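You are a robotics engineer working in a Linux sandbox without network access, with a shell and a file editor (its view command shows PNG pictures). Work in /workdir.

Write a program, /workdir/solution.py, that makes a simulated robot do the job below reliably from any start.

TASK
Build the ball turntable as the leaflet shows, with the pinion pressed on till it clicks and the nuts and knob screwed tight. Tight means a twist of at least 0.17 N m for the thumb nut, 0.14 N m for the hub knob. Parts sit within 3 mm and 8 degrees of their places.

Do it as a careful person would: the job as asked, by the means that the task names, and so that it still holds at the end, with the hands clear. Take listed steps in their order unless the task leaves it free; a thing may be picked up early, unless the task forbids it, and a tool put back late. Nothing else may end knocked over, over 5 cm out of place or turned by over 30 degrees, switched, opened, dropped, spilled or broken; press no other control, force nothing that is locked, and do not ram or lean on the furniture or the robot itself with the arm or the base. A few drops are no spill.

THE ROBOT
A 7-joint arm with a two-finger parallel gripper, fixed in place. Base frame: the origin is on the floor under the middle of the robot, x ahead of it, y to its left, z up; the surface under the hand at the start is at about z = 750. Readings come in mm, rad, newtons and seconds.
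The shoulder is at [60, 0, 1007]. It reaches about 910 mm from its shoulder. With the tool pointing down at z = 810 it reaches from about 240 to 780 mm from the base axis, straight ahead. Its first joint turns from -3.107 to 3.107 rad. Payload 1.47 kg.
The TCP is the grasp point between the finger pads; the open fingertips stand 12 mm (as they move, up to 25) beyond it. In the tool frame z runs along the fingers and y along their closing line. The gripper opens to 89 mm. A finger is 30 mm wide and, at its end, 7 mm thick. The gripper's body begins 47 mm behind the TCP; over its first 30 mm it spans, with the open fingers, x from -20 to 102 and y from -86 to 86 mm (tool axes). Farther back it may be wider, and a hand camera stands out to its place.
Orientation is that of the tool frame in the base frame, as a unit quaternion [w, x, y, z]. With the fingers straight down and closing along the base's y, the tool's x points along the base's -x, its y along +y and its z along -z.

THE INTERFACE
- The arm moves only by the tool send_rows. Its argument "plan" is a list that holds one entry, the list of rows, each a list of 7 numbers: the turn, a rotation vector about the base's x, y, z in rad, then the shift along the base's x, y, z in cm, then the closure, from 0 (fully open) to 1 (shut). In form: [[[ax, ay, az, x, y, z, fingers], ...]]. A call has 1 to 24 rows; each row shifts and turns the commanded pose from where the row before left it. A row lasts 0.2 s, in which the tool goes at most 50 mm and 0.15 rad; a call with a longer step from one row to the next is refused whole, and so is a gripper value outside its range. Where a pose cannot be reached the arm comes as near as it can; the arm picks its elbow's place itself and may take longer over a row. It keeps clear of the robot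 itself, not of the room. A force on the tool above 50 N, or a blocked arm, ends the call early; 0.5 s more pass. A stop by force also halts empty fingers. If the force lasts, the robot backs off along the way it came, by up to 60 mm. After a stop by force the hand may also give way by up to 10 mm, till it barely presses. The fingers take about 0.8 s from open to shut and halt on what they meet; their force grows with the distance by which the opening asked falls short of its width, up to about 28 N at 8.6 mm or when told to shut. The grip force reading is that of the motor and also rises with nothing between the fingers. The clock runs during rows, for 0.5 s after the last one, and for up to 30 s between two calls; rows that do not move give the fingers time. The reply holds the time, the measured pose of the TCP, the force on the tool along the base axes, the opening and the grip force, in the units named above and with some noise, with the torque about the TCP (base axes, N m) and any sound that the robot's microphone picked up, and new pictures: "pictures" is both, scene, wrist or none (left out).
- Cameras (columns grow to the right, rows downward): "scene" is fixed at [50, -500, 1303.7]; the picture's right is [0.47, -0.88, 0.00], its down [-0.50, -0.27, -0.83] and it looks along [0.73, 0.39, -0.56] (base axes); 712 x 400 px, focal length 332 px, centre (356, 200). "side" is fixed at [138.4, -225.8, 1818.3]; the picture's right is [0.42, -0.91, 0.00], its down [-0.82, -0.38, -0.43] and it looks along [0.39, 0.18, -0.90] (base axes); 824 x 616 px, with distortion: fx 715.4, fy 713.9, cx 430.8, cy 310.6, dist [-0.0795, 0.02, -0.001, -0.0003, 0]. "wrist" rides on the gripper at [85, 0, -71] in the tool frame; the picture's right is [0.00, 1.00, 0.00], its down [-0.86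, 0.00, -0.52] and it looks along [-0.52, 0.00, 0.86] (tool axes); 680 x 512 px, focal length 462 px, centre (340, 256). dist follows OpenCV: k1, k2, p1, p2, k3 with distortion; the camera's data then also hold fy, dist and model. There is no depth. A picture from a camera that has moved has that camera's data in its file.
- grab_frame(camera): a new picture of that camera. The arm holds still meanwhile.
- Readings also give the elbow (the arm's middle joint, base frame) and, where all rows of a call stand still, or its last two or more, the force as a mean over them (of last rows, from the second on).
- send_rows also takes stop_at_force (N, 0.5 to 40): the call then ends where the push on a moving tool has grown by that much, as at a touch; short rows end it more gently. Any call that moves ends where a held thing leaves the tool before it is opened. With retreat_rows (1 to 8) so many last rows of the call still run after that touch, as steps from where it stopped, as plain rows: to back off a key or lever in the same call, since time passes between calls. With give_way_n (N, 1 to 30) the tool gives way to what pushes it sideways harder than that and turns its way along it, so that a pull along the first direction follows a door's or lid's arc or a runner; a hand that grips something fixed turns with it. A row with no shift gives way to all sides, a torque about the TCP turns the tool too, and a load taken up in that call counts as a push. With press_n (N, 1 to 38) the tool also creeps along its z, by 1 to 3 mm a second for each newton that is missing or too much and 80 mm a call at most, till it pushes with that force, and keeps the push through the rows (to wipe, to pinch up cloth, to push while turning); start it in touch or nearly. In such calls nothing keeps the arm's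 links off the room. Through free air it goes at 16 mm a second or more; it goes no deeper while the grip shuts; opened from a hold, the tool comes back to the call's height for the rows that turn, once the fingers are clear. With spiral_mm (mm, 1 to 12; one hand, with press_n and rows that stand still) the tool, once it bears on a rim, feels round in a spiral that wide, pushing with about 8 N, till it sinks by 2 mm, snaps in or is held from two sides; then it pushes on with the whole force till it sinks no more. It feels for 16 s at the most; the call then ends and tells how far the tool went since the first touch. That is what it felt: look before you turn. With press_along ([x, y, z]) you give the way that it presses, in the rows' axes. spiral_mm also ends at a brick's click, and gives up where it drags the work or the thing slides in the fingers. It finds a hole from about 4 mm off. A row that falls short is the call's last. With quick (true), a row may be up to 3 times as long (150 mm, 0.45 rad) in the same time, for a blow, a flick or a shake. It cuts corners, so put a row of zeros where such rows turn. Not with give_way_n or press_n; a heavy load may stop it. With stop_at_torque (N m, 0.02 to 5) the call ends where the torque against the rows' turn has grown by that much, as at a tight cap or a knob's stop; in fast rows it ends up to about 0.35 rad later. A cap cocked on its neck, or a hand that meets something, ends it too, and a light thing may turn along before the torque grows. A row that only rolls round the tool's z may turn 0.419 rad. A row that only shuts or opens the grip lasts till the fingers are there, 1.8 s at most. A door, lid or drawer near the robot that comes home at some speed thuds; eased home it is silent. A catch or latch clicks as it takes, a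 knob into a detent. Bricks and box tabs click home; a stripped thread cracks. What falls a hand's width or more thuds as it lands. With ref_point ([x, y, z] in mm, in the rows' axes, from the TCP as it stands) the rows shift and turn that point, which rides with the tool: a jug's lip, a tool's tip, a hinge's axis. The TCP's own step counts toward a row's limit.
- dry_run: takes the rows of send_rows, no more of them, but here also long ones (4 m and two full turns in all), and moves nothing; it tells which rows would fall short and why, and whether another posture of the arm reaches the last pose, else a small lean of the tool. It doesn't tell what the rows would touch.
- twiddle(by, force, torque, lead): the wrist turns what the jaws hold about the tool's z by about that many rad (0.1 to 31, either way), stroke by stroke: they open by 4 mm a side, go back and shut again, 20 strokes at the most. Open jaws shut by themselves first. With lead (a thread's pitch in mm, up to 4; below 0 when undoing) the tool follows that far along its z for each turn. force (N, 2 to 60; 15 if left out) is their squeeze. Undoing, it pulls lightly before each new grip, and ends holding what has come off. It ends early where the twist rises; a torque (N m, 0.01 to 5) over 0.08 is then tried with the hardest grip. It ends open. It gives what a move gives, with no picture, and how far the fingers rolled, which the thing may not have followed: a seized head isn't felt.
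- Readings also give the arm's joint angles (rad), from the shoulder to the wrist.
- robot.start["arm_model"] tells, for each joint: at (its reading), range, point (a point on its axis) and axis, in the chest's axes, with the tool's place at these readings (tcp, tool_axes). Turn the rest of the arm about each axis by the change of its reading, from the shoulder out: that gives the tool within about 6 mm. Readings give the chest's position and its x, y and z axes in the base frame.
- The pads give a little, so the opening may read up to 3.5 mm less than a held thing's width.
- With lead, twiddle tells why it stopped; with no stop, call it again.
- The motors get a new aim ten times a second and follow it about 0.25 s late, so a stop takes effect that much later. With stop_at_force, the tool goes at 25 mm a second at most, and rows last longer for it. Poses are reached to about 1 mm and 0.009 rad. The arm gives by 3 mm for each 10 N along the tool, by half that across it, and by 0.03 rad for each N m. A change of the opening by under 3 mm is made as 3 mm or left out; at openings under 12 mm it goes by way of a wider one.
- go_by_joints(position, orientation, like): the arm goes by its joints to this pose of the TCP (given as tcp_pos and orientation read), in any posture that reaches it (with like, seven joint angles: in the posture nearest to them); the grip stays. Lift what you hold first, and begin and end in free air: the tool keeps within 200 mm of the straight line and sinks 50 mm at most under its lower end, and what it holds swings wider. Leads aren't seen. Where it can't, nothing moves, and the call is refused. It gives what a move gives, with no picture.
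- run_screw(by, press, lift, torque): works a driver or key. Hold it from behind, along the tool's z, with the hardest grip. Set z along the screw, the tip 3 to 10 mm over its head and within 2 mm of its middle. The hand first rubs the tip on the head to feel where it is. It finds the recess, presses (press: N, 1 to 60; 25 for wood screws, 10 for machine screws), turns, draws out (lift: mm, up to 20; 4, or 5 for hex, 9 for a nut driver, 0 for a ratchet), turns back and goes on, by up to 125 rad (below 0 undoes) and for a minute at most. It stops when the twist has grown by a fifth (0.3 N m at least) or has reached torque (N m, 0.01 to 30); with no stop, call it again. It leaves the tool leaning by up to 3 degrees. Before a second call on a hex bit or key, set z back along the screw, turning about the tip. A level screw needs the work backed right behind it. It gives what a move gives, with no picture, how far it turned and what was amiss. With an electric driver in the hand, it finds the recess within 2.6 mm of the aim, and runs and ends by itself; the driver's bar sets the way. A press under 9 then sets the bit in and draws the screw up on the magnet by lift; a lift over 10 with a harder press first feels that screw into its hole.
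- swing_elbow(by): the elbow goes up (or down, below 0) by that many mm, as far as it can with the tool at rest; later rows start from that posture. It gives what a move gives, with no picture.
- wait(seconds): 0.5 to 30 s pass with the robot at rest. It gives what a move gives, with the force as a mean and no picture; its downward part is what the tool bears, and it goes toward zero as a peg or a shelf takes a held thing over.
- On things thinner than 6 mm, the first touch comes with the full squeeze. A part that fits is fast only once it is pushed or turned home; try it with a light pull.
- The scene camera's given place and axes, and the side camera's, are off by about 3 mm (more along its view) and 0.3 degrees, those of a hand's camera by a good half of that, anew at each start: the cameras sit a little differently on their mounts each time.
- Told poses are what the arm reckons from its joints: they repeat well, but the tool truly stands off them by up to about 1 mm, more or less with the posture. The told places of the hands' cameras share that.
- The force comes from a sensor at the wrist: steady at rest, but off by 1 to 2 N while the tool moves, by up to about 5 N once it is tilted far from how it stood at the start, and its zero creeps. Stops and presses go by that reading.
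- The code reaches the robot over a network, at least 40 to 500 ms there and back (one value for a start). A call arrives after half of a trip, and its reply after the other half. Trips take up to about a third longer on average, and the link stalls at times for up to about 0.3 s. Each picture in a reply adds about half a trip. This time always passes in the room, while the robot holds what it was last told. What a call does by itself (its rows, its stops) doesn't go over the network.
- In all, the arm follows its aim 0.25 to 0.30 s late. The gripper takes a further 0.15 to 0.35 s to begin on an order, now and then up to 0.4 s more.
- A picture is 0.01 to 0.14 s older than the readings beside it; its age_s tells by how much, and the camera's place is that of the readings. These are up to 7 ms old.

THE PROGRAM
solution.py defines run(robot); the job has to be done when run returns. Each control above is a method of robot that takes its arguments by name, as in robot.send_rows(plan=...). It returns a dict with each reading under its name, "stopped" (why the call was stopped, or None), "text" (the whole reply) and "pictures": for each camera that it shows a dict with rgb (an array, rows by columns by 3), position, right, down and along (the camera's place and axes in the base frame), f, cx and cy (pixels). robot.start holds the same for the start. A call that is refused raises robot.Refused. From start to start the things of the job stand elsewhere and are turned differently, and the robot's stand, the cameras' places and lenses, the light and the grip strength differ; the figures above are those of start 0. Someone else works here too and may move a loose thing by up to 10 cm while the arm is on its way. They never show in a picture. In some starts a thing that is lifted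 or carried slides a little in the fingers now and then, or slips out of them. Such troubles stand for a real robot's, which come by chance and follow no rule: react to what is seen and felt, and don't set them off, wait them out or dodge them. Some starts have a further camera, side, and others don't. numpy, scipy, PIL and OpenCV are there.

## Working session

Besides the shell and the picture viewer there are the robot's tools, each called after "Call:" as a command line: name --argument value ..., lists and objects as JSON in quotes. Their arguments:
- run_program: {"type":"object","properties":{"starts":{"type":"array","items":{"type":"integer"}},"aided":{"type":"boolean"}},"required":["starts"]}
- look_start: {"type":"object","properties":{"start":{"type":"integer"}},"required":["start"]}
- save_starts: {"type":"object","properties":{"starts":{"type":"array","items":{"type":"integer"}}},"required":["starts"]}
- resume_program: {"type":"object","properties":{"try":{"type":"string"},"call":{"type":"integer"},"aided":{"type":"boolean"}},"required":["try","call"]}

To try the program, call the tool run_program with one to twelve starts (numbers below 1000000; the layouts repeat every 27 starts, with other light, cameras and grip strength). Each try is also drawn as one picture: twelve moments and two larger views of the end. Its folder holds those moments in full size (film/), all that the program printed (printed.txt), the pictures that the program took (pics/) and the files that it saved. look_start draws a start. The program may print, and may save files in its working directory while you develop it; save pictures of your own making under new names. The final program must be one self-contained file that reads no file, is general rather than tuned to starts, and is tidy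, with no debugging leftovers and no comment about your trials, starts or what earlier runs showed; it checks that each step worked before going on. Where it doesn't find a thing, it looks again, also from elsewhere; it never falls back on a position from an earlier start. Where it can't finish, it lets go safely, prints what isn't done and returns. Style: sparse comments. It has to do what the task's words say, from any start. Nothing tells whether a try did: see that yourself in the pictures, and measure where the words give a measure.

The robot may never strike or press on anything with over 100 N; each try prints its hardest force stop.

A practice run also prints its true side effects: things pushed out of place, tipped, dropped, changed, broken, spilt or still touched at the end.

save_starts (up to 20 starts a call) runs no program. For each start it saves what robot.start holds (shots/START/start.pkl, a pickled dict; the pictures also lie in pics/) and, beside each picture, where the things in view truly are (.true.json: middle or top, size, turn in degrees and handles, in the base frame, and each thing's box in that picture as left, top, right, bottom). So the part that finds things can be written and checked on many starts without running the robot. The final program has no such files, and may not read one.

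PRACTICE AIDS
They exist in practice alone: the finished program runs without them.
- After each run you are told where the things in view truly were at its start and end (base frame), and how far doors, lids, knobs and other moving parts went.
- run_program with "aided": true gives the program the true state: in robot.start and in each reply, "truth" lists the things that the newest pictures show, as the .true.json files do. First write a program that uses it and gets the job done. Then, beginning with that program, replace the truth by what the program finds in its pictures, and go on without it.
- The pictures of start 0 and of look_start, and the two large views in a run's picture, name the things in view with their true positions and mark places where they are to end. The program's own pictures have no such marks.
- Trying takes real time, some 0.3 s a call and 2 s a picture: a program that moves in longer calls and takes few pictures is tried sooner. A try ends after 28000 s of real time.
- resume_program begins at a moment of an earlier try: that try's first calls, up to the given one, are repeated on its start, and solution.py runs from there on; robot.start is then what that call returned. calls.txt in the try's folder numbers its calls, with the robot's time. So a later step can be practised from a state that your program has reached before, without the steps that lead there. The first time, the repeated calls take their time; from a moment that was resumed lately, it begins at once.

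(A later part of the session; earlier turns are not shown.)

```bash
cd /workdir && wc -l src/*.py devtail.py && cat mk.sh && cat src/a_head.py src/b_shape.py src/c_parts.py
```

```text
  102 src/a_head.py
  124 src/b_shape.py
  138 src/c_parts.py
  138 src/d_view.py
   47 src/e_fit.py
  151 src/f_arm.py
  148 src/g_find.py
  228 src/h_plan.py
  335 src/i_hand.py
   60 devtail.py
 1471 total
cd /workdir; sh build.sh; if [ "$1" = pure ]; then cp sol.py solution.py; else cat sol.py devtail.py $1 > solution.py; fi; python3 -c "import solution"; wc -l sol.py
"""Builds the ball turntable of the leaflet with one arm and its wrist camera.

Parts are found by colour and shape, then measured by fitting 3-D edge models
to the pictures. Lengths are in mm, angles in rad, forces in N.
"""
import itertools

import cv2
import numpy as np
from scipy.spatial.transform import Rotation

PI = np.pi
UP = np.array([0.0, 0.0, 1.0])
DOWN = np.diag([-1.0, 1.0, -1.0])
LENS_AXES = Rotation.from_rotvec([0, -0.5431, 0]).as_matrix() @ np.array(
    [[0.0, -1, 0], [1, 0, 0], [0, 0, 1]])


def vec(*values):
    return np.array(values, float)


def norm(v):
    return np.linalg.norm(v, axis=-1)


def unit(v):
    return v / np.maximum(norm(v), 1e-9)[..., None]


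def turn(rotvec):
    return Rotation.from_rotvec(rotvec).as_matrix()


def rotvec(R):
    return Rotation.from_matrix(R).as_rotvec()


def about_z(angle):
    return turn([0, 0, angle])


def leaning(axis):
    """The shortest turn that takes the vertical to this axis."""
    normal = np.cross(UP, unit(axis))
    return turn(unit(normal) * np.arctan2(norm(normal), unit(axis)[2]))


def wrap(angle, period=2 * PI):
    return (angle + period / 2) % period - period / 2


class Pose:
    def __init__(self, p=(0, 0, 0), R=None):
        self.p = np.array(p, float)
        self.R = np.eye(3) if R is None else np.array(R, float)

    def __call__(self, points):
        return np.asarray(points, float) @ self.R.T + self.p

    def __matmul__(self, other):
        return Pose(self(other.p), self.R @ other.R)

    def inv(self):
        return Pose(-self.p @ self.R, self.R.T)

    def nudged(self, d):
        """Shifted by d[:3] and turned by d[3:] about its own origin."""
        return Pose(self.p + d[:3], turn(d[3:]) @ self.R)

    def turned(self, R, about):
        """Turned by R, in the outer axes, about a point given in its own."""
        return Pose(self(about) - R @ self.R @ about, R @ self.R)

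    @property
    def yaw(self):
        return np.arctan2(self.R[1, 0] - self.R[0, 1], self.R[0, 0] + self.R[1, 1])

    @property
    def tilt(self):
        return np.arccos(np.clip(self.R[2, 2], -1, 1))


def upright(p, yaw=0.0):
    return Pose(p, about_z(yaw))


def raised(pose, by):
    return Pose(pose.p + by * UP, pose.R)


def backed(pose, by):
    return Pose(pose((0, 0, -by)), pose.R)


def grid(radius, step):
    ticks = np.arange(-(radius // step), radius // step + 1) * step
    cells = np.stack(np.meshgrid(ticks, ticks, 0), -1).reshape(-1, 3)
    return cells[norm(cells) <= radius + 1e-6]


LENS = Pose((85, 0, -71), LENS_AXES)


# ---------------------------------------------------------------- edge models

class Shape:
    """Edges that a part shows, and the solids that hide what lies behind it."""

    def __init__(self):
        self.points = np.zeros((0, 3))
        self.tangents = np.zeros((0, 3))
        self.cones = []
        self.boxes = []
        self.outlines = []
        self.ball = None
        self.under = None
        self.shiny = False
        self.toothless = None

    def edges(self, points, tangents):
        self.points = np.vstack([self.points, points])
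        self.tangents = np.vstack([self.tangents, unit(tangents)])
        return self

    def ring(self, r, z, at=(0, 0)):
        a = np.linspace(0, 2 * PI, int(np.clip(5 * r, 20, 120)), endpoint=False)
        c, s = np.cos(a), np.sin(a)
        return self.edges(np.c_[at[0] + r * c, at[1] + r * s, z + 0 * a], np.c_[-s, c, 0 * a])

    def line(self, a, b, step=2.0):
        a, b = vec(*a), vec(*b)
        n = max(1, int(norm(b - a) / step))
        t = (np.arange(n)[:, None] + 0.5) / n
        return self.edges(a + t * (b - a), np.tile(b - a, (n, 1)))

    def path(self, corners, z, step=2.0, closed=True):
        corners = list(corners)
        for a, b in zip(corners, corners[1:] + corners[:1] * closed):
            self.line((*a, z), (*b, z), step)
        return self

    def cone(self, r0, z0, z1, r1=None, at=(0, 0), outline=True):
        cone = (at[0], at[1], z0, z1, r0, r0 if r1 is None else r1)
        self.cones.append(cone)
        if outline:
            self.outlines.append(cone)
        return self

    def box(self, low, high):
        self.boxes.append((vec(*low), vec(*high)))
        return self

    def gear(self, teeth, tip, root, z0, z1):
        pitch = 2 * PI / teeth
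        for k in range(teeth):
            corners = [(r * np.cos((k + a) * pitch), r * np.sin((k + a) * pitch)) for r, a in
                       ((root, -0.3), (tip, -0.13), (tip, 0.13), (root, 0.3), (root, 0.7))]
            self.path(corners, z1, closed=False)
        self.toothless = (self.toothless or Shape()).ring((tip + root) / 2, z1)
        return self.cone(tip - 0.5, z0, z1, outline=False)

    def below(self, *rings):
        """Rings (radius, height) that count only when the part is seen from its side or below."""
        self.under = Shape()
        for r, z in rings:
            self.under.ring(r, z)
        return self

    def seen_from(self, eye):
        """Edge points and tangents, with the outlines of the round solids."""
        shown = [self, self.under] if self.under and unit(eye)[2] < 0.4 else [self]
        points, tangents = [s.points for s in shown], [s.tangents for s in shown]
        if self.ball:
            to_eye = eye - self.ball * UP
            lift = self.ball ** 2 / norm(to_eye)
            rim = Shape().ring(np.sqrt(self.ball ** 2 - lift ** 2), lift)
            R = leaning(to_eye)
            return rim.points @ R.T + self.ball * UP, rim.tangents @ R.T
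        for x, y, z0, z1, r0, r1 in self.outlines:
            d = eye[:2] - (x, y)
            reach = (r0 + (r1 - r0) * (eye[2] - z0) / (z1 - z0)) / max(norm(d), 1e-6)
            if abs(reach) > 0.9:
                continue
            n = max(2, int((z1 - z0) / 1.5))
            t = (np.arange(n)[:, None] + 0.5) / n
            sides = vec(-1, -0.4, 0.4, 1) if self.shiny and unit(eye)[2] < 0.5 else vec(-1, 1)
            for a in np.arctan2(d[1], d[0]) + np.arccos(reach) * sides:
                low = vec(x + r0 * np.cos(a), y + r0 * np.sin(a), z0)
                high = vec(x + r1 * np.cos(a), y + r1 * np.sin(a), z1)
                points.append(low + t * (high - low))
                tangents.append(np.tile(unit(high - low), (n, 1)))
        return np.vstack(points), np.vstack(tangents)

    def contains(self, P, margin=0.0):
        inside = np.zeros(P.shape[:-1], bool)
        z = P[..., 2]
        for x, y, z0, z1, r0, r1 in self.cones:
            r = r0 + (r1 - r0) * np.clip((z - z0) / (z1 - z0), 0, 1) + margin
            inside |= ((z > z0 - margin) & (z < z1 + margin)
                       & ((P[..., 0] - x) ** 2 + (P[..., 1] - y) ** 2 < r * r))
        for low, high in self.boxes:
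            inside |= np.all((P > low - margin) & (P < high + margin), axis=-1)
        return inside

    def surface(self, step=3.0):
        """Points spread over the solids' faces."""
        def ticks(a, b):
            return np.linspace(a, b, 2 + int(abs(b - a) / step))

        out = []
        for x, y, z0, z1, r0, r1 in self.cones:
            levels = [(r0 + (r1 - r0) * (z - z0) / (z1 - z0), z) for z in ticks(z0, z1)]
            ends = [(r, z) for rim, z in ((r0, z0), (r1, z1)) for r in ticks(0, rim)[:-1]]
            for r, z in levels + ends:
                a = ticks(0, 2 * PI * r) / max(r, 1e-6)
                out.append(np.c_[x + r * np.cos(a), y + r * np.sin(a), z + 0 * a])
        for low, high in self.boxes:
            P = np.stack(np.meshgrid(*map(ticks, low, high)), -1).reshape(-1, 3)
            out.append(P[np.any(P == high, axis=1) | np.any(P == low, axis=1)])
        return np.vstack(out)

    def hides(self, points, eye, margin):
        steps = np.r_[np.arange(1.0, 12, 1.0), np.arange(12.0, 160, 2.0)]
        rays = points[:, None] + steps[:, None] * unit(eye - points)[:, None]
        return self.contains(rays, margin).any(axis=1)


# ---------------------------------------------------------------- the kit
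# Each part has its origin in the middle of its underside, z up.

TABLE, MAT, PLATE = 750.0, 756.0, 768.0
AXLE, STUDS, CRADLE = (0.0, -46.45), ((-42.0, 0.0), (42.0, 0.0)), (0.0, 34.5)
BOSSES = [(46.3 * np.cos(a), 46.3 * np.sin(a)) for a in np.arange(3) * 2 * PI / 3]


def base_shape():
    """The origin is on the plate's top, under the idler pin."""
    shape = Shape().path([(-56.6, -100), (56.6, -100), (56.6, 87.2), (-56.6, 87.2)], 0, 4)
    for half in (24.45, 21.7):
        near, far = CRADLE[1] - half, CRADLE[1] + half
        shape.path([(10.8, far), (half, far), (half, near), (-half, near), (-half, far),
                    (-10.8, far)], 7.4, closed=False)
    for side, at in zip((-1, 1), STUDS):
        shape.box((side * 23.1 - 1.3, 10.1, 0), (side * 23.1 + 1.3, 58.9, 7.4))
        shape.cone(2.8, 0, 55, at=at)
    shape.ring(5.8, 27.3).cone(5.8, 0, 27.3).cone(2.86, 27.3, 51)
    shape.ring(8.8, 28, AXLE).cone(8.8, 0, 28, at=AXLE).cone(3.82, 28, 97, at=AXLE)
    return shape.box((-56.6, -100, -12), (56.6, 87.2, 0))


def motor_shape():
    a, b = 20.95, 17.4
    shape = Shape().path([(a, -b), (a, b), (b, a), (-b, a), (-a, b), (-a, -b), (-b, -a), (b, -a)],
                         22.9)
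    for x in (-15.5, 15.5):
        shape.ring(1.32, 22.9, (x, 15.5)).ring(1.32, 22.9, (x, -15.5))
    shape.ring(10.95, 24.8).cone(10.95, 22.9, 24.8, outline=False)
    shape.cone(2.5, 24.8, 37, outline=False).box((-8, a, 3), (8, 27.6, 10.6))
    return shape.box((-a, -b, 0), (a, b, 22.9)).box((-b, -a, 0), (b, a, 22.9))


def tube_shape():
    """Its mirroring side shows streaks as well as its outline."""
    shape = Shape().ring(5.9, 46).ring(3.23, 46).cone(5.9, 0, 46).below((5.9, 0), (3.23, 0))
    shape.shiny = True
    return shape


def bridge_shape():
    shape = Shape().box((-52.9, -11.9, 0), (52.9, 11.9, 5)).ring(3.41, 5)
    for side, at in zip((-1, 1), STUDS):
        shape.line((-47, side * 11.92, 5), (47, side * 11.92, 5))
        shape.line((side * 52.9, -6, 5), (side * 52.9, 6, 5)).ring(3.41, 5, at)
    return shape


def platter_shape():
    shape = Shape().ring(66, 5.7).cone(66, 0, 5.7, outline=False)
    for at in BOSSES:
        shape.ring(15.57, 8.75, at).cone(15.57, 5.7, 8.75, at=at, outline=False)
    return shape.ring(11.85, 20).ring(4.16, 20).cone(11.85, 5.7, 20)


def ball_shape():
    shape = Shape()
    shape.ball = 20.0
    profile = [(20 * np.sin(a), 20 - 20 * np.cos(a)) for a in np.linspace(0, PI, 7)]
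    for (r0, z0), (r1, z1) in zip(profile, profile[1:]):
        shape.cone(r0, z0, z1, r1)
    return shape


# Colours as the least and the most of hue (degrees, from -60), saturation and value.
BLUE = (198, 0.42, 0.15), (230, 1, 1)
ORANGE = (15, 0.6, 0.2), (36, 1, 1)
RED = (-14, 0.5, 0.12), (14, 1, 1)
SEAL = (-20, 0.2, 0.2), (18, 1, 1)
YELLOW = (38, 0.5, 0.25), (62, 1, 1)
BRASS = (28, 0.27, 0.08), (72, 1, 1)
BLACK = (-60, 0, 0), (300, 0.25, 0.38)
GREY = (-60, 0, 0.2), (300, 0.2, 0.9)
PALE = (-60, 0, 0.3), (300, 0.3, 1)


class Kind:
    """A sort of part.

    The pads bear on it, width apart, between the heights of grip and stay over ledge. Its edges
    repeat so often in a turn; it can be gripped from so many sides (0: any). Tipped over, it
    comes to rest at one of the tilts; if it flips, either end may be up.
    """

    def __init__(self, name, shape, colour, width=0, grip=None, ledge=-5, repeats=0, sides=0,
                 offsets=(0,), tilts=(), flips=False, share=0.8, shut=0):
        self.name, self.shape, self.colour, self.share = name, shape, colour, share
        self.width, self.grip, self.ledge, self.offsets = width, grip, ledge, offsets
        self.shut = shut
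        self.repeats, self.sides, self.tilts, self.flips = repeats, sides, (0, *tilts), flips
        self.cloud = shape.surface()
        self.height = self.cloud[:, 2].max()
        self.radius = norm(self.cloud[:, :2]).max()
        self.middle = UP * self.height / 2

    def resting(self, tilt):
        """Its pose on a floor at z = 0."""
        pose = Pose(R=turn((0, tilt, 0)))
        return Pose(-pose(self.middle) * (1, 1, 0) - UP * pose(self.cloud)[:, 2].min(), pose.R)


BASE = Kind("base", base_shape(), GREY, repeats=1, share=0.5)
BEARING = Kind("bearing", Shape().ring(10.9, 7).ring(9.35, 7).ring(5.87, 7).ring(4.14, 7)
               .cone(10.9, 0, 7), SEAL, 21.8, (-2, 7), flips=True, share=0.3)
MOTOR = Kind("motor", motor_shape(), PALE, 41.9, (9.5, 22.9), 9, repeats=4, sides=4)
DOUBLE_GEAR = Kind("double gear", Shape().gear(32, 25.4, 22.4, 0, 6).gear(14, 11.9, 9, 6, 18)
                   .ring(3.13, 18), PALE, 20, (7.5, 18), 7.2, repeats=32)
PINION = Kind("pinion", Shape().gear(14, 11.85, 8.97, 0, 14).ring(2.55, 14), BRASS, 20, (3, 14),
              repeats=14, flips=True)
BIG_GEAR = Kind("big gear", Shape().gear(48, 37.4, 34.5, 0, 8).ring(9.9, 37).ring(4.14, 37)
                .cone(9.9, 8, 37), ORANGE, 19.8, (19, 37), 10, repeats=48)
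TUBE = Kind("spacer tube", tube_shape(), PALE, 11.8, (33, 46), tilts=[PI / 2], flips=True,
            share=0.5)
BRIDGE = Kind("bridge", bridge_shape(), BLUE, 23.8, (-1, 5), repeats=2, sides=2,
              offsets=(-26, 26), flips=True)
NUT = Kind("thumb nut", Shape().ring(12.23, 13).ring(3.13, 13).cone(12.23, 4, 13)
           .cone(7, 0, 4, outline=False), BRASS, 24.5, (3, 13))
PLATTER = Kind("platter", platter_shape(), BLUE, 23.7, (11, 20), 10.5, repeats=3)
KNOB = Kind("knob", Shape().ring(12.9, 16).cone(12.9, 4, 16).cone(7, 0, 4, outline=False),
            BLACK, 25.8, (4, 16))
STAND = Kind("ball stand", Shape().ring(14.6, 30).ring(8.92, 30).ring(18.5, 0)
             .cone(18.5, 0, 30, 14.6), RED, 33, (14, 30))
BALL = Kind("ball", ball_shape(), YELLOW, 40, (10, 20), shut=34.5)
CONNECTOR = Shape().path([(-8, 21.5), (-8, 27.6), (8, 27.6), (8, 21.5)], 10.6, 0.7, closed=False)


class Thing:
    def __init__(self, kind, pose, merit=0.0):
        self.kind, self.pose, self.merit = kind, pose, merit
        self.placed = False
        self.shunned = []

    @property
    def middle(self):
        return self.pose(self.kind.middle)
```

```bash
cd /workdir && cat src/d_view.py src/e_fit.py src/f_arm.py
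```

```text
# --------------------------------------------------------------------- vision

def sample(image, uv):
    flat = np.ascontiguousarray(uv, np.float32).reshape(-1, 2)
    count = len(flat)
    grid = np.vstack([flat, np.zeros((1024 - count % 1024, 2), np.float32)]).reshape(-1, 1024, 2)
    out = cv2.remap(image, grid, None, cv2.INTER_LINEAR, borderMode=cv2.BORDER_REPLICATE)
    return out.reshape(grid.shape[0] * 1024, -1)[:count].reshape(uv.shape[:-1] + image.shape[2:])


def edge_field(rgb):
    """Each pixel's edge direction, as cosine and sine of twice its angle, faded where weak."""
    gx, gy = (cv2.Sobel(rgb, -1, *d, ksize=3) / 8 for d in ((1, 0), (0, 1)))
    field = np.dstack([(gx * gx - gy * gy).sum(axis=2), (2 * gx * gy).sum(axis=2)])
    return field / (norm(field) + 8 * np.sqrt(norm(field)) + 1e-6)[..., None]


def doubled(normals):
    nx, ny = normals.T
    return np.c_[nx * nx - ny * ny, 2 * nx * ny]


def fingertip(gap):
    """How far the fingertips stand beyond the TCP."""
    return np.sqrt(55.0 ** 2 - (gap / 2 - 9) ** 2) - 29.5


class View:
    """A wrist picture together with the poses of camera and tool."""

    def __init__(self, reply, lens):
        picture = reply["pictures"]["wrist"]
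        self.f, self.centre = picture["f"], vec(picture["cx"], picture["cy"]) - 0.5
        u, _, v = np.linalg.svd(np.array([picture[k] for k in ("right", "down", "along")]).T)
        self.tool = Pose(reply["tcp_pos"], u @ v @ LENS_AXES.T)
        self.gap = reply["finger_gap"]
        self.rgb = cv2.GaussianBlur(picture["rgb"].astype(np.float32), (0, 0), 0.7)
        self.size = vec(*self.rgb.shape[1::-1])
        self.hsv = cv2.cvtColor(self.rgb / 255, cv2.COLOR_RGB2HSV)
        self.hsv[..., 0] = (self.hsv[..., 0] + 60) % 360 - 60
        self.calibrate(lens)

    def calibrate(self, lens):
        self.camera = self.tool @ lens
        self.eye = self.camera.p
        self.free = np.ones(self.rgb.shape[:2], np.uint8)
        tip = fingertip(self.gap) - 1.85
        for side in (-1, 1):
            corners = [(x * wide, side * (self.gap / 2 + y), tip - back) for x in (-1, 1)
                       for back, wide, thick in ((-0.5, 16, 7.6), (37, 16, 14), (53, 17, 34))
                       for y in (-0.3, thick)]
            self.blank(self.free, self.tool(corners))
        inner = cv2.erode(self.free, np.ones((3, 3), np.uint8), borderValue=0)
        self.field = edge_field(self.rgb) * inner[..., None]

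    def blank(self, mask, corners):
        uv = np.clip(self.project(corners), -20000, 20000)
        cv2.fillConvexPoly(mask, cv2.convexHull(np.int32(uv.round())), 0)

    def coloured(self, colour):
        return cv2.inRange(self.hsv, vec(*colour[0]), vec(*colour[1])) // 255

    def project(self, points):
        q = (points - self.camera.p) @ self.camera.R
        return self.centre + self.f * q[..., :2] / np.maximum(q[..., 2:], 1e-3)

    def on_plane(self, uv, z):
        uv = np.asarray(uv, float)
        ray = np.concatenate([(uv - self.centre) / self.f, np.ones_like(uv[..., :1])], -1)
        ray = ray @ self.camera.R.T
        return self.eye + ray * ((z - self.eye[2]) / ray[..., 2:])

    def shows(self, uv, border=4):
        inside = np.all((uv > border) & (uv < self.size - border), axis=-1)
        return inside & (sample(self.free, uv) > 0)

    def normals(self, points, tangents):
        along = unit(self.project(points + 0.1 * tangents) - self.project(points))
        return np.c_[-along[:, 1], along[:, 0]]

    def visible(self, shape, pose, others=(), most=1000):
        """The edge points of the shape (own frame) that nothing hides."""
        eye = pose.inv()(self.eye)
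        points, tangents = shape.seen_from(eye)
        points, tangents = (a[::1 + len(a) // most] for a in (points, tangents))
        keep = self.shows(self.project(pose(points))) & ~shape.hides(points, eye, -0.25)
        for other, where in others:
            back = where.inv()
            keep[keep] = ~other.hides(back(pose(points[keep])), back(self.eye), 0.4)
        return points[keep], tangents[keep]

    def find_edges(self, uv, normals, reach):
        """Offset (pixels, along the normals) and strength of the best edge near each point."""
        s = np.arange(-np.ceil(reach) - 1.5, np.ceil(reach) + 1.6, 0.5)
        along = np.c_[normals[:, 1], -normals[:, 0]]
        line = uv[:, None] + s[:, None] * normals[:, None]
        profile = sum(sample(self.rgb, line + k * along[:, None]) for k in (-1, 0, 1)) / 3
        slope, s = norm(profile[:, 2:] - profile[:, :-2]), s[1:-1]
        peak = (slope[:, 1:-1] >= slope[:, :-2]) & (slope[:, 1:-1] > slope[:, 2:])
        merit = peak * np.sqrt(slope[:, 1:-1]) * np.exp(-0.5 * (s[1:-1] / (0.7 * reach)) ** 2)
        k, row = merit.argmax(axis=1) + 1, np.arange(len(uv))
        a, b, c = slope[row, k - 1], slope[row, k], slope[row, k + 1]
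        offset = s[k] + 0.25 * np.clip((a - c) / np.minimum(a - 2 * b + c, -1e-6), -1, 1)
        return offset, b * peak[row, k - 1]


def finger_edges(gap):
    shape, tip, y = Shape(), fingertip(gap) - 1.85, gap / 2 + 0.09
    for k in (-1, 1):
        shape.line((-11, k * y, tip - 0.11), (11, k * y, tip - 0.11), 1.5)
        shape.line((-14.74, k * y, tip - 3), (-14.74, k * y, tip - 22), 1.3)
        shape.line((15.83, k * (y + 6.88), tip - 2), (15.83, k * (y + 6.88), tip - 14), 0.9)
        shape.line((14.83, k * (y + 3), tip), (14.83, k * (y + 6), tip), 0.5)
    return shape


def lens_from_fingers(views):
    """The camera's true seat on the hand, from where the fingers show in its pictures."""
    lens, stiffness = LENS, 2 / np.square([1.5] * 3 + [0.002] * 3)
    for reach in (16, 10, 6, 3, 2, 2):
        H = np.diag(stiffness)
        g = -stiffness * np.r_[lens.p - LENS.p, rotvec(lens.R @ LENS.R.T)]
        for view in views:
            shape = finger_edges(view.gap)
            points, shots = view.tool(shape.points), []
            for d in np.vstack([1e-3 * np.eye(6), np.zeros(6)]):
                view.camera = view.tool @ lens.nudged(d)
                shots.append(view.project(points))
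            uv, normals = shots.pop(), view.normals(points, shape.tangents @ view.tool.R.T)
            offset, strength = view.find_edges(uv, normals, reach)
            J = ((np.array(shots) - uv) * normals).sum(axis=2).T / 1e-3
            weight = np.clip((strength - 5) / 30, 0, 1) / (1 + (offset / max(0.5, reach / 3)) ** 2)
            weight *= (uv[:, 1] < view.size[1] - 5) / len(views)
            H, g = H + J.T @ (J * weight[:, None]), g + J.T @ (weight * offset)
        lens = lens.nudged(np.linalg.solve(H, g))
    return lens


class Fit:
    def __init__(self, pose, support, count):
        self.pose, self.support, self.count = pose, support, count


def scan(shape, poses, views, shifts=np.zeros((1, 3)), others=()):
    """Of these poses, each moved by each shift, the one whose edges match best, and its merit."""
    best = (poses[0], -1.0)
    for pose in poses:
        total, count = np.zeros(len(shifts)), 12
        for view in views:
            points, tangents = view.visible(shape, pose, others, 200)
            if len(points):
                expected = doubled(view.normals(pose(points), tangents @ pose.R.T))
                seen = sample(view.field, view.project(pose(points) + shifts[:, None]))
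                total, count = total + (seen * expected).sum(axis=(1, 2)), count + len(points)
        if total.max() / count > best[1]:
            best = (Pose(pose.p + shifts[total.argmax()], pose.R), total.max() / count)
    return best


def fit(shape, pose, views, sigma, others=(), in_hand=False, prior=None,
        reaches=(4, 3, 2, 1.5, 1.5)):
    """Least-squares pose from edges; sigma tells how far it may stray from the prior."""
    prior = prior or pose
    stiffness = 2.0 / np.square(sigma)
    for reach in reaches:
        stray = np.r_[pose.p - prior.p, rotvec(pose.R @ prior.R.T)]
        H, g, hits, count = np.diag(stiffness), -stiffness * stray, 0, 0
        for view in views:
            frame = view.tool if in_hand else Pose()
            where = frame @ pose
            points, tangents = view.visible(shape, where, others)
            if not len(points):
                continue
            uv = view.project(where(points))
            normals = view.normals(where(points), tangents @ where.R.T)
            offset, strength = view.find_edges(uv, normals, reach)
            J = np.array([((view.project((frame @ pose.nudged(d))(points)) - uv) * normals).sum(1)
                          for d in 1e-3 * np.eye(6)]).T / 1e-3
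            weight = np.clip((strength - 2) / 12, 0, 1) / (1 + (offset / max(0.5, reach / 3)) ** 2)
            H, g = H + J.T @ (J * weight[:, None]), g + J.T @ (weight * offset)
            hits, count = hits + np.sum((strength > 4) & (abs(offset) < 0.9)), count + len(points)
        pose = pose.nudged(np.linalg.solve(H, g))
    return Fit(pose, hits / max(count, 1), count)


# ------------------------------------------------------------------------ arm

SHOULDER = vec(60, 0, 1007)
OPEN = 88.9


def hand(p, yaw, lean=(0, 0, 0)):
    """Tool pose: fingers down, turned by yaw, then leant by a rotation vector."""
    return Pose(p, turn(lean) @ about_z(yaw) @ DOWN)


def yaw_and_lean(pose):
    axis = np.cross(UP, -pose.R[:, 2])
    lean = unit(axis) * np.arctan2(norm(axis), -pose.R[2, 2])
    return Pose(R=turn(-lean) @ pose.R @ DOWN).yaw, lean


def azimuth(p):
    return np.arctan2(p[1], p[0] - SHOULDER[0])


def wrist_angle(pose):
    """About the reading of the last joint in the upright posture."""
    return wrap(azimuth(pose.p) - PI - yaw_and_lean(pose)[0])


def spare_reach(pose):
    """By how much the wrist could stand farther from the shoulder."""
    along = pose.R[:, 2]
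    wrist = pose.p - 247 * along - SHOULDER
    return 630 - norm(wrist - 76 * unit(wrist - (wrist @ along) * along))


def within_reach(pose):
    while spare_reach(pose) < 0:
        pose = Pose(pose.p - 3 * unit((pose.p - SHOULDER) * (1, 1, 0)), pose.R)
    return pose


def between(start, goal, step):
    """Poses from after start up to goal, turning the way round that the wrist allows."""
    (yaw0, lean0), (yaw1, lean1) = yaw_and_lean(start), yaw_and_lean(goal)
    spin = wrap(yaw1 - yaw0)
    if abs(spin) > 0.3 or norm(goal.p - start.p) > 100:
        spin = azimuth(goal.p) - azimuth(start.p) - (wrist_angle(goal) - wrist_angle(start))
    count = int(np.ceil(max(norm(goal.p - start.p) / step,
                            (abs(spin) + norm(lean1 - lean0)) / 0.145, 1)))
    return [hand(start.p + t * (goal.p - start.p), yaw0 + t * spin, lean0 + t * (lean1 - lean0))
            for t in np.arange(1, count + 1) / count]


def camera_at(eye, target, yaw=-PI / 2):
    """The tool pose that has the camera at eye, looking at target."""
    R = hand(eye, yaw).R
    now, wanted = R @ LENS.R[:, 2], unit(vec(*target) - eye)
    axis = np.cross(now, wanted)
    R = turn(unit(axis) * np.arctan2(norm(axis), now @ wanted)) @ R
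    return Pose(eye - R @ LENS.p, R)


class Arm:
    """Keeps track of the commanded pose, so that goals can be given outright."""

    def __init__(self, robot):
        self.robot = robot
        self.open_to(robot.start["finger_gap"])
        self.heard = ""
        self.take(robot.start, True)

    def take(self, reply, resync=False):
        self.reply = reply
        w, x, y, z = reply["orientation"]
        self.pose = Pose(reply["tcp_pos"], Rotation.from_quat([x, y, z, w]).as_matrix())
        self.gap = reply["finger_gap"]
        self.stopped = reply["stopped"] or ""
        self.heard += str(reply.get("heard") or "")
        if resync or self.stopped or norm(self.pose.p - self.aim.p) > 6:
            self.aim = self.pose
        return reply

    def send(self, rows, **options):
        while len(rows) > 24:
            self.send(rows[:24], **{k: v for k, v in options.items() if k != "pictures"})
            rows = rows[24:] if not self.stopped else []
        if not rows:
            return self.reply
        plan = [[[float(v) for v in row] for row in rows]]
        return self.take(self.robot.send_rows(plan=plan, **options), "press_n" in options)

    def still(self, count=1):
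        return [[0, 0, 0, 0, 0, 0, self.closure]] * count

    def rows_to(self, goal, step):
        rows = []
        for pose in between(self.aim, goal, step):
            rows.append([*rotvec(pose.R @ self.aim.R.T), *(pose.p - self.aim.p) / 10, self.closure])
            self.aim = pose
        return rows

    def move(self, *goals, step=48.0, rest=0, **options):
        rows = [row for goal in goals for row in self.rows_to(goal, step)]
        return self.send(rows + self.still(rest), **options)

    def settle(self, goal, within=0.35):
        """The joints move in steps, so each fresh approach lands a little differently."""
        bias = np.zeros(3)
        for k in range(7):
            aim = Pose(goal.p + bias, goal.R)
            self.move(*[raised(aim, 5 + k % 3)] * (k > 0), aim)
            miss = (goal.p - self.pose.p) * (1, 1, 0)
            if self.stopped or norm(miss) < within + 0.03 * k:
                break
            bias += 0.4 * miss

    def lower(self, z, step, force):
        """Straight down to this height of the tool; tells whether a touch came first."""
        self.move(raised(self.aim, z - self.aim.p[2]), step=step, stop_at_force=force)
        return bool(self.stopped)

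    def press(self, force, rows, **options):
        self.send(self.still(rows), press_n=force, press_along=[0, 0, -1], **options)

    def open_to(self, gap):
        """Sets the opening for the rows to come."""
        self.closure = float(np.clip(1 - gap / OPEN, 0, 1))

    def grip(self, gap):
        self.open_to(gap)
        self.send(self.still(2))

    def twiddle(self, **options):
        self.take(self.robot.twiddle(**options), True)
        self.open_to(self.gap)

    def unwind(self):
        """Rolls the hand away from the end of its last joint."""
        wrist = self.reply["joint angles"][6]
        count = int(max(abs(wrist) - 1.9, 0) / 0.14)
        if count:
            self.send([[0, 0, 0.14 * np.sign(wrist), 0, 0, 0, self.closure]] * count)
            self.aim = Pose(self.aim.p, self.pose.R)

    def by_joints(self, goal):
        x, y, z, w = Rotation.from_matrix(goal.R).as_quat()
        like = [azimuth(goal.p), 0.2, 0, 1.7, 0, 1.3, wrist_angle(goal)]
        self.aim = goal
        self.take(self.robot.go_by_joints(
            position=goal.p.tolist(), orientation=[float(v) for v in (w, x, y, z)],
            like=[float(v) for v in like]))
```

```bash
cd /workdir && cat src/g_find.py src/h_plan.py
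```

```text
# ------------------------------------------------------------ finding the parts

WORKSPACE = (230, 860), (-580, 620)
# In the base's frame: the mat, and the corners of the leaflet and the bin.
MAT_CORNERS = vec(-122, -358), vec(147, 320)
LEAFLET = [(x, y, z - 18) for y in (-270, 280) for x, z in ((155, 0), (300, 255), (330, 0))]
PLATE_BOX = list(itertools.product((-58, 58), (-102, 89), (-12, 8)))
BIN = list(itertools.product((-135, 185), (-640, -428), (-18, 64)))


def hiders(things, kind, pose):
    return [(t.kind.shape, t.pose) for t in things
            if norm((t.pose.p - pose.p)[:2]) < t.kind.radius + kind.radius + 60]


def overlap(a, b):
    small, large = sorted((a, b), key=lambda thing: thing.kind.radius)
    points = small.pose(small.kind.cloud[::5])
    return max(large.kind.shape.contains(large.pose.inv()(points + dz * UP), 1).mean()
               for dz in (-20, -10, 0, 10)) > 0.12


def showing(views, point):
    return [view for view in views if view.shows(view.project(point[None]))[0]]


def colour_share(kind, pose, views, others):
    """How much of the part's upper side has its colour, against what is usual."""
    points = kind.cloud[::1 + len(kind.cloud) // 400]
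    points = pose(points[~kind.shape.hides(points, 1e4 * pose.R[2], 0.2)])
    shares = [0.0]
    for view in views:
        seen = view.shows(view.project(points))
        for shape, where in others:
            seen &= ~shape.hides(where.inv()(points), where.inv()(view.eye), 0)
        if seen.mean() > 0.3:
            shares.append(sample(view.coloured(kind.colour), view.project(points[seen])).mean())
    return min(max(shares) / kind.share, 1.0)


def turnings(kind, pose, step, about):
    """The pose at all those turns about the vertical that show other edges."""
    repeats, reach = kind.repeats, kind.radius
    if pose.tilt > 0.6 and pose.tilt < PI - 0.3:
        repeats, reach = 1 + kind.flips, max(kind.radius, kind.height / 2)
    count = int(np.ceil(2 * PI * reach / repeats / step / 1.5)) if repeats else 1
    return [pose.turned(about_z(2 * PI * k / count / max(repeats, 1)), about)
            for k in range(count)]


def tooth_turns(kind, pose):
    steps = np.arange(4) * PI / 2 / kind.repeats if kind.shape.toothless else [0]
    return [pose @ upright((0, 0, 0), a) for a in steps]


def refine(kind, pose, views, others):
    """The thing as it fits best near this pose: lying level, unless it is plainly tilted."""
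    def fitted(start, slack, handicap):
        sigma = (3, 3, 2, slack, slack, 0.1)
        pose = fit(kind.shape, start, views, sigma, others, reaches=(5, 4, 3, 2, 1.5, 1.5)).pose
        merit = scan(kind.shape, [pose], views, others=others)[1] - handicap
        return Thing(kind, pose, merit * colour_share(kind, pose, views, others) ** 2)

    found = [fitted(pose, 0.004, 0)]
    found.append(fitted(found[0].pose, 0.1, 0.015))
    if 0.05 < found[-1].merit < 0.45 and pose.tilt < 0.4 and kind.radius < 40:
        top = UP * kind.shape.points[:, 2].mean() if len(kind.shape.points) else kind.middle
        poses = [p.turned(turn(tilt * about_z(a)[0]), top)
                 for p in tooth_turns(kind, pose) for tilt in (0.2, 0.4) for a in np.arange(8) * PI / 4]
        tilted, _ = scan(kind.shape, poses, views[-1:], grid(4, 1), others)
        found.append(fitted(tilted, 0.1, 0.03))
    return max(found, key=lambda thing: thing.merit)


def facing(motor, views):
    """The motor's pose turned so that its connector is where the pictures show one."""
    poses = [motor @ upright((0, 0, 0), k * PI / 2) for k in range(4)]
    body = Shape().box((-21, -21, 0), (21, 21, 23))
    merits = [sum(scan(CONNECTOR, [pose], [view], grid(0.5, 0.5), [(body, motor)])[1]
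                  for view in views) for pose in poses]
    return poses[np.argmax(merits)], np.diff(np.sort(merits))[-1]


def glimpses(kind, tilt, view, ignored):
    """Rough poses on the mat's level, with merits, from a top-down warp of the picture."""
    step = np.clip(kind.radius / 12, 1.5 if kind.repeats else 1, 3)
    rest, shape = kind.resting(tilt), kind.shape.toothless or kind.shape
    points, tangents = shape.seen_from(1e4 * rest.R[2])
    shown = ~shape.hides(points, 1e4 * rest.R[2], -0.25)
    level = np.percentile(rest(points[shown])[:, 2], 55, method="nearest")
    shown &= abs(rest(points)[:, 2] - level) < 8

    corners = view.on_plane(view.size * [(0, 0), (0, 1), (1, 0), (1, 1)], MAT + level)
    xs, ys = (np.arange(max(corners[:, k].min(), low), min(corners[:, k].max(), high), step)
              for k, (low, high) in enumerate(WORKSPACE))
    uv = view.project(np.stack(np.meshgrid(xs, ys, MAT + level), -1)[:, :, 0])
    usable = cv2.erode(view.free, np.ones((5, 5), np.uint8), borderValue=0)
    for hull in ignored:
        view.blank(usable, hull)
    usable = np.float32(sample(usable, uv))
    blur = (step - 0.95) * view.f / (view.eye[2] - MAT)
    field = edge_field(sample(cv2.GaussianBlur(view.rgb, (0, 0), blur), uv)) * usable[..., None]
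    tint = usable * sample(view.coloured(kind.colour), uv)
    tint = cv2.GaussianBlur(tint, (0, 0), 0.4 * min(kind.radius, 30) / step)

    poses = [rest] if kind.shape.toothless and not tilt else turnings(kind, rest, step, kind.middle)
    half, merits = int(max(kind.radius, kind.height) / step) + 2, []
    for pose in poses:
        kernel = np.zeros((2, 2 * half + 1, 2 * half + 1), np.float32)
        col, row = np.int32(np.round(pose(points[shown])[:, :2] / step + half)).T
        expected = -doubled(unit((tangents[shown] @ pose.R.T)[:, :2])) / shown.sum()
        for k in (0, 1):
            np.add.at(kernel[k], (row, col), expected[:, k])
        merits.append(sum(cv2.filter2D(field[..., k], -1, kernel[k], borderType=cv2.BORDER_CONSTANT)
                          for k in (0, 1)))
    merit = np.max(merits, axis=0) * np.minimum(tint / kind.share, 1)
    merit *= np.hypot(*np.meshgrid(xs - SHOULDER[0], ys)) < 840
    peaks = (merit > 0.12) & (merit == cv2.dilate(merit, np.ones((9, 9), np.uint8)))
    for row, col in zip(*np.nonzero(peaks)):
        pose = poses[np.argmax([m[row, col] for m in merits])]
        spot = vec(xs[col], ys[row], MAT + level)
        yield merit[row, col], Pose(pose.p + spot - level * UP, pose.R), spot, view


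def candidates(kind, views, floor, known=(), ignored=(), most=7):
    """Things of this kind that the views may show, the likeliest first."""
    found = []
    for tilt in kind.tilts:
        rough, spots = [g for view in views for g in glimpses(kind, tilt, view, ignored)], []
        for _, pose, spot, view in sorted(rough, key=lambda glimpse: -glimpse[0]):
            if len(spots) == most or any(norm(spot - s) < 0.5 * kind.radius + 9 for s in spots):
                continue
            spots.append(spot)
            ray = (view.eye - spot) / (view.eye - spot)[2]
            pose = Pose(pose.p + (floor(spot) - MAT) * ray, pose.R)
            others = hiders(known, kind, pose)
            pose, _ = scan(kind.shape, tooth_turns(kind, pose), [view], grid(3, 1), others)
            seen = [v for v in showing(views, spot) if v is not view] + [view]
            if len(seen) > 1:
                pose, _ = scan(kind.shape, [pose], seen, np.arange(-7.5, 14, 1.5)[:, None] * ray,
                               others)
            thing = refine(kind, pose, seen, others)
            sunk = floor(thing.pose.p) - thing.pose(kind.cloud)[:, 2].min()
            thing.merit *= 1 - np.clip((sunk - 8) / 6, 0, 0.7) * (kind is not BASE)
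            found.append(thing)
    return sorted(found, key=lambda thing: -thing.merit)


# ------------------------------------------------------------------- planning

KEEP_OUT = np.vstack([
    [(155 + 0.57 * z, y, z - 18) for z in range(0, 260, 10) for y in range(-270, 280, 10)],
    Shape().box(np.min(BIN, axis=0), np.max(BIN, axis=0)).surface(7)])
FLIP = turn((PI, 0, 0))


def hand_boxes(gap):
    """The half of the hand with y > 0, as boxes in the tool frame."""
    y, tip = gap / 2, fingertip(gap)
    return [((-16, y, tip - 20), (16, y + 7, tip)), ((-16, y, tip - 42), (16, y + 14, tip - 17)),
            ((-19, y + 4, -80), (19, y + 34, tip - 42)), ((-22, 0, -80), (102, 50, -47)),
            ((-50, 0, -300), (110, 60, -77))]


def clearance(tool, boxes, cloud):
    P = tool.inv()(cloud)
    P[:, 1] = abs(P[:, 1])
    P = P[(abs(P[:, 0] - 20) < 130) & (P[:, 1] < 130)]
    gaps = [norm(np.maximum(np.maximum(low - P, P - high), 0)).min(initial=30)
            for low, high in boxes]
    return min(gaps)


def hand_corners(gap):
    """The points of the hand that come nearest to the table; the body's have a margin."""
    tips = [(x, side * (gap / 2 + y), fingertip(gap) - back) for side in (-1, 1) for y in (0, 14)
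            for x, back in ((-15, 3), (-12, 0), (12, 0), (15, 3))]
    return np.array(tips + [(x, side * high[1], high[2] + 4) for low, high in hand_boxes(gap)[2:]
                            for x in (low[0] - 4, high[0] + 4) for side in (-1, 1)])


def spins(count):
    return [upright((0, 0, 0), a) for a in np.arange(count) * 2 * PI / count]


def right_way_up(kind, pose):
    """The poses that look the same as this one and are fit to start from."""
    flipped = pose @ Pose(2 * kind.middle, FLIP)
    return [p for p in (pose, flipped) if p.tilt < 1.9] if kind.flips else [pose]


def grasps(kind, lying):
    """Tool poses in the part's frame, each with a cost."""
    tip = fingertip(kind.width)
    leans = (0.5, 0.65, 0.8, 0.95, 1.1) if lying else (0, 0.2, 0.4, 0.6)
    for lean, shift, offset, height in itertools.product(
            sorted({*leans, *np.negative(leans)}), (0, -7, 7), kind.offsets,
            np.arange(kind.grip[0], kind.grip[1] - 3.4, 2.4)):
        R = DOWN @ turn((0, lean, 0))
        tool = Pose(vec(offset, 0, height) - R @ (shift, 0, tip), R)
        if tool([(-15, 0, tip), (15, 0, tip)])[:, 2].min() >= kind.ledge:
            yield tool, 40 * abs(lean) + 0.4 * abs(shift) + 0.8 * (height - kind.grip[0])


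def posture_cost(tool):
    """Infinite where the arm can't go; else least with the fingers down and room to spare."""
    lean, spare = np.arccos(np.clip(-tool.R[2, 2], -1, 1)), spare_reach(raised(tool, 30))
    wrist = wrist_angle(tool)
    if (lean > 1.25 or spare < 0 or abs(wrist) > PI - 0.25 - 0.6 * lean
            or norm(tool((0, 0, -247))[:2]) < 265):
        return np.inf
    outward = tool.R[:2, 2] @ unit((tool.p - SHOULDER)[:2])
    return 10 * lean + 20 * max(-outward, 0) + 0.2 * max(15 - spare, 0) + max(abs(wrist) - 1.8, 0)


def room_cost(room):
    return np.inf if room < 1.5 else 30 / room - 1


def angle_between(a, b):
    return np.arccos(np.clip((np.sum(a.R * b.R) - 1) / 2, -1, 1))


class Trouble(Exception):
    """A step went wrong and has to be tried afresh."""


class Seat:
    """Where a part belongs on another; it enters from so high and may drop the last bit."""

    def __init__(self, kind, on=None, at=(0, 0), z=0, entry=0, turns=24, drops=(0,), pitch=0):
        self.kind, self.on, self.at, self.entry = kind, on, vec(*at, z), entry
        self.turns, self.drops, self.pitch = turns, drops, pitch
        self.thing = None

    def target(self):
        under = self.on.thing.pose
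        return upright(under.p, under.yaw) @ Pose(self.at)


def leaflet():
    """The seats, in the order of the leaflet's steps."""
    base = Seat(BASE)
    motor = Seat(MOTOR, base, CRADLE, 0, 8, turns=1)
    platter = Seat(PLATTER, base, AXLE, 72, 26, turns=3)
    stands = [Seat(STAND, platter, at, 5.7, 4) for at in BOSSES]
    return [base, Seat(BEARING, base, AXLE, 28, 70, drops=(0, 4, 8, 12)), motor,
            Seat(DOUBLE_GEAR, base, (0, 0), 27.3, 24), Seat(PINION, motor, (0, 0), 25, 12),
            Seat(BIG_GEAR, base, AXLE, 35, 63),
            *[Seat(TUBE, base, at, 0, 56, drops=(0, 4, 8, 12, 20, 30, 40)) for at in STUDS],
            Seat(BRIDGE, base, (0, 0), 46, 10, turns=2, drops=(1, 3)),
            *[Seat(NUT, base, at, 51, 6, pitch=1.0) for at in STUDS], platter,
            Seat(KNOB, platter, (0, 0), 20, 7, pitch=1.25), *stands,
            *[Seat(BALL, stand, (0, 0), 27.9, 3) for stand in stands]]


class Bench:
    """What is known of the things on the table, and where that leaves room for the hand."""

    def __init__(self):
        self.seats = leaflet()
        self.things = []
        self.held = self.hold = None

    @property
    def base(self):
        return self.seats[0].thing

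    def others(self, thing=None):
        return [t for t in self.things if t is not thing and t is not self.held]

    def loose(self, kind):
        return [t for t in self.things if t.kind is kind and not t.placed]

    def wanted(self, kind):
        return sum(seat.kind is kind and not seat.thing for seat in self.seats)

    def cloud(self, near, radius=220, without=None):
        parts = [t.pose(t.kind.cloud) for t in self.others(without)]
        cloud = np.vstack(parts + [self.base.pose(KEEP_OUT)])
        return cloud[norm(cloud[:, :2] - near[:2]) < radius]

    def floor(self, points):
        xy = self.base.pose.inv()(points)[..., :2]
        on = [np.all((xy > low) & (xy < high), axis=-1)
              for low, high in ((PLATE_BOX[0][:2], PLATE_BOX[-1][:2]), MAT_CORNERS)]
        return np.select(on, [PLATE, MAT], TABLE)

    def grounded(self, tool, corners):
        points = tool(corners)
        return (points[:, 2] - self.floor(points)).min() < 1.2

    def route(self, start, goal, gaps):
        """Up, across and down, no higher than the things on the way call for."""
        boxes = [box for gap in gaps for box in hand_boxes(gap)]
        if self.held:
            P = self.hold(self.held.kind.cloud)
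            boxes.append(((P[:, 0].min(), 0, P[:, 2].min()),
                          (P[:, 0].max(), abs(P[:, 1]).max(), P[:, 2].max())))
        cloud = self.cloud((start.p + goal.p) / 2, norm(goal.p - start.p) / 2 + 220)[::2]
        lowest = max(start.p[2], goal.p[2])
        for z in np.arange(lowest, max(lowest + 1, 1100), 15):
            ends = [within_reach(raised(pose, z - pose.p[2])) for pose in (start, goal)]
            if all(clearance(pose, boxes, cloud) > 14 for pose in between(*ends, 20)):
                break
        return [*ends, goal]

    def overlook(self, point, near, distance=170):
        """A tool pose, turned much like near, that has the camera about over the point."""
        cloud, best = self.cloud(point)[::2], (np.inf, None)
        for spin, pitch, extra in itertools.product(spins(12), (0.5, 0.25, 0), (0, 50, 100)):
            R = spin.R @ DOWN @ turn((0, pitch, 0))
            tool = Pose(point - R @ LENS((0, -0.1 * distance, distance + extra)), R)
            cost = posture_cost(tool) - 40 * pitch + 0.06 * extra + 2 * angle_between(tool, near)
            if cost < best[0] and clearance(tool, hand_boxes(OPEN), cloud) > 15:
                best = (cost, tool)
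        if not best[1]:
            raise Trouble("it is out of reach")
        return best[1]

    def placing(self, seat, hold, cloud):
        """The cheapest way to bring a part so held to its seat: cost, its turn there, drop."""
        kind, target, best = seat.kind, seat.target(), (np.inf, None, 0)
        boxes = hand_boxes(kind.width) + hand_boxes(kind.width + 7)[:3]
        corners = hand_corners(kind.width)
        for drop, spin in itertools.product(seat.drops, spins(seat.turns)):
            tool = raised(target @ spin, drop) @ hold.inv()
            cost = posture_cost(tool) + drop + 0.7 * abs(wrap(yaw_and_lean(tool)[0] + 2))
            if (cost < best[0] and spare_reach(raised(tool, seat.entry + 10 - drop)) > 0
                    and not self.grounded(tool, corners)):
                cost += room_cost(clearance(tool, boxes, cloud))
                best = min(best, (cost, spin, drop), key=lambda option: option[0])
        return best

    def plan_grasp(self, thing, seat, near):
        """How to take the thing so that it can go to the seat: its pose, the tool's, the opening."""
        kind, options = thing.kind, []
        cloud, around = (self.cloud(p, without=thing) for p in (thing.pose.p, seat.target().p))
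        for pose in right_way_up(kind, thing.pose):
            lying = pose.tilt > 0.7
            level = np.arctan2(pose.R[2, 1], pose.R[2, 0]) if lying else 0
            for index, (grasp, cost) in enumerate(grasps(kind, lying)):
                if seat.pitch and grasp.R[2, 2] > -0.999:
                    continue
                for spin in spins(2 if lying else kind.sides or 24):
                    tool = pose @ upright((0, 0, 0), level) @ spin @ grasp
                    extra = posture_cost(tool) + 1.5 * angle_between(tool, near) + sum(
                        15 * max(0, 1 - angle_between(tool, other)) for other in thing.shunned)
                    options.append((cost + extra, index, pose, tool))
        best, placings, corners = (np.inf,), {}, hand_corners(kind.width)
        for cost, index, pose, tool in sorted(options, key=lambda option: option[0]):
            if cost >= best[0]:
                break
            if self.grounded(tool, corners):
                continue
            room, opening = min(
                (room_cost(clearance(tool, hand_boxes(gap) + hand_boxes(kind.width)[:2], cloud))
                 + extra, gap) for gap, extra in ((kind.width + 18, 0), (kind.width + 9, 3)))
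            if cost + room < best[0]:
                key = index if seat.turns == 24 else id(tool)
                if key not in placings:
                    placings[key] = self.placing(seat, tool.inv() @ pose, around)[0]
                if cost + room + placings[key] < best[0]:
                    best = (cost + room + placings[key], pose, tool, opening)
        return best[1:]

    def spare_seat(self, kind, near):
        """A free place on the bare table to set a part down."""
        spots = [self.base.pose((x, y, 0)) for x in (-185, -225) for y in range(-200, 300, 40)]
        spot = max(spots, key=lambda p: norm((self.cloud(p, 400) - p)[:, :2]).min(initial=200).clip(
            0, kind.radius + 70) - 0.02 * norm(p - near))
        table = Seat(None)
        table.thing = Thing(None, Pose((*spot[:2], TABLE)))
        return Seat(kind, table, entry=5, drops=(0, 2, 5))
```

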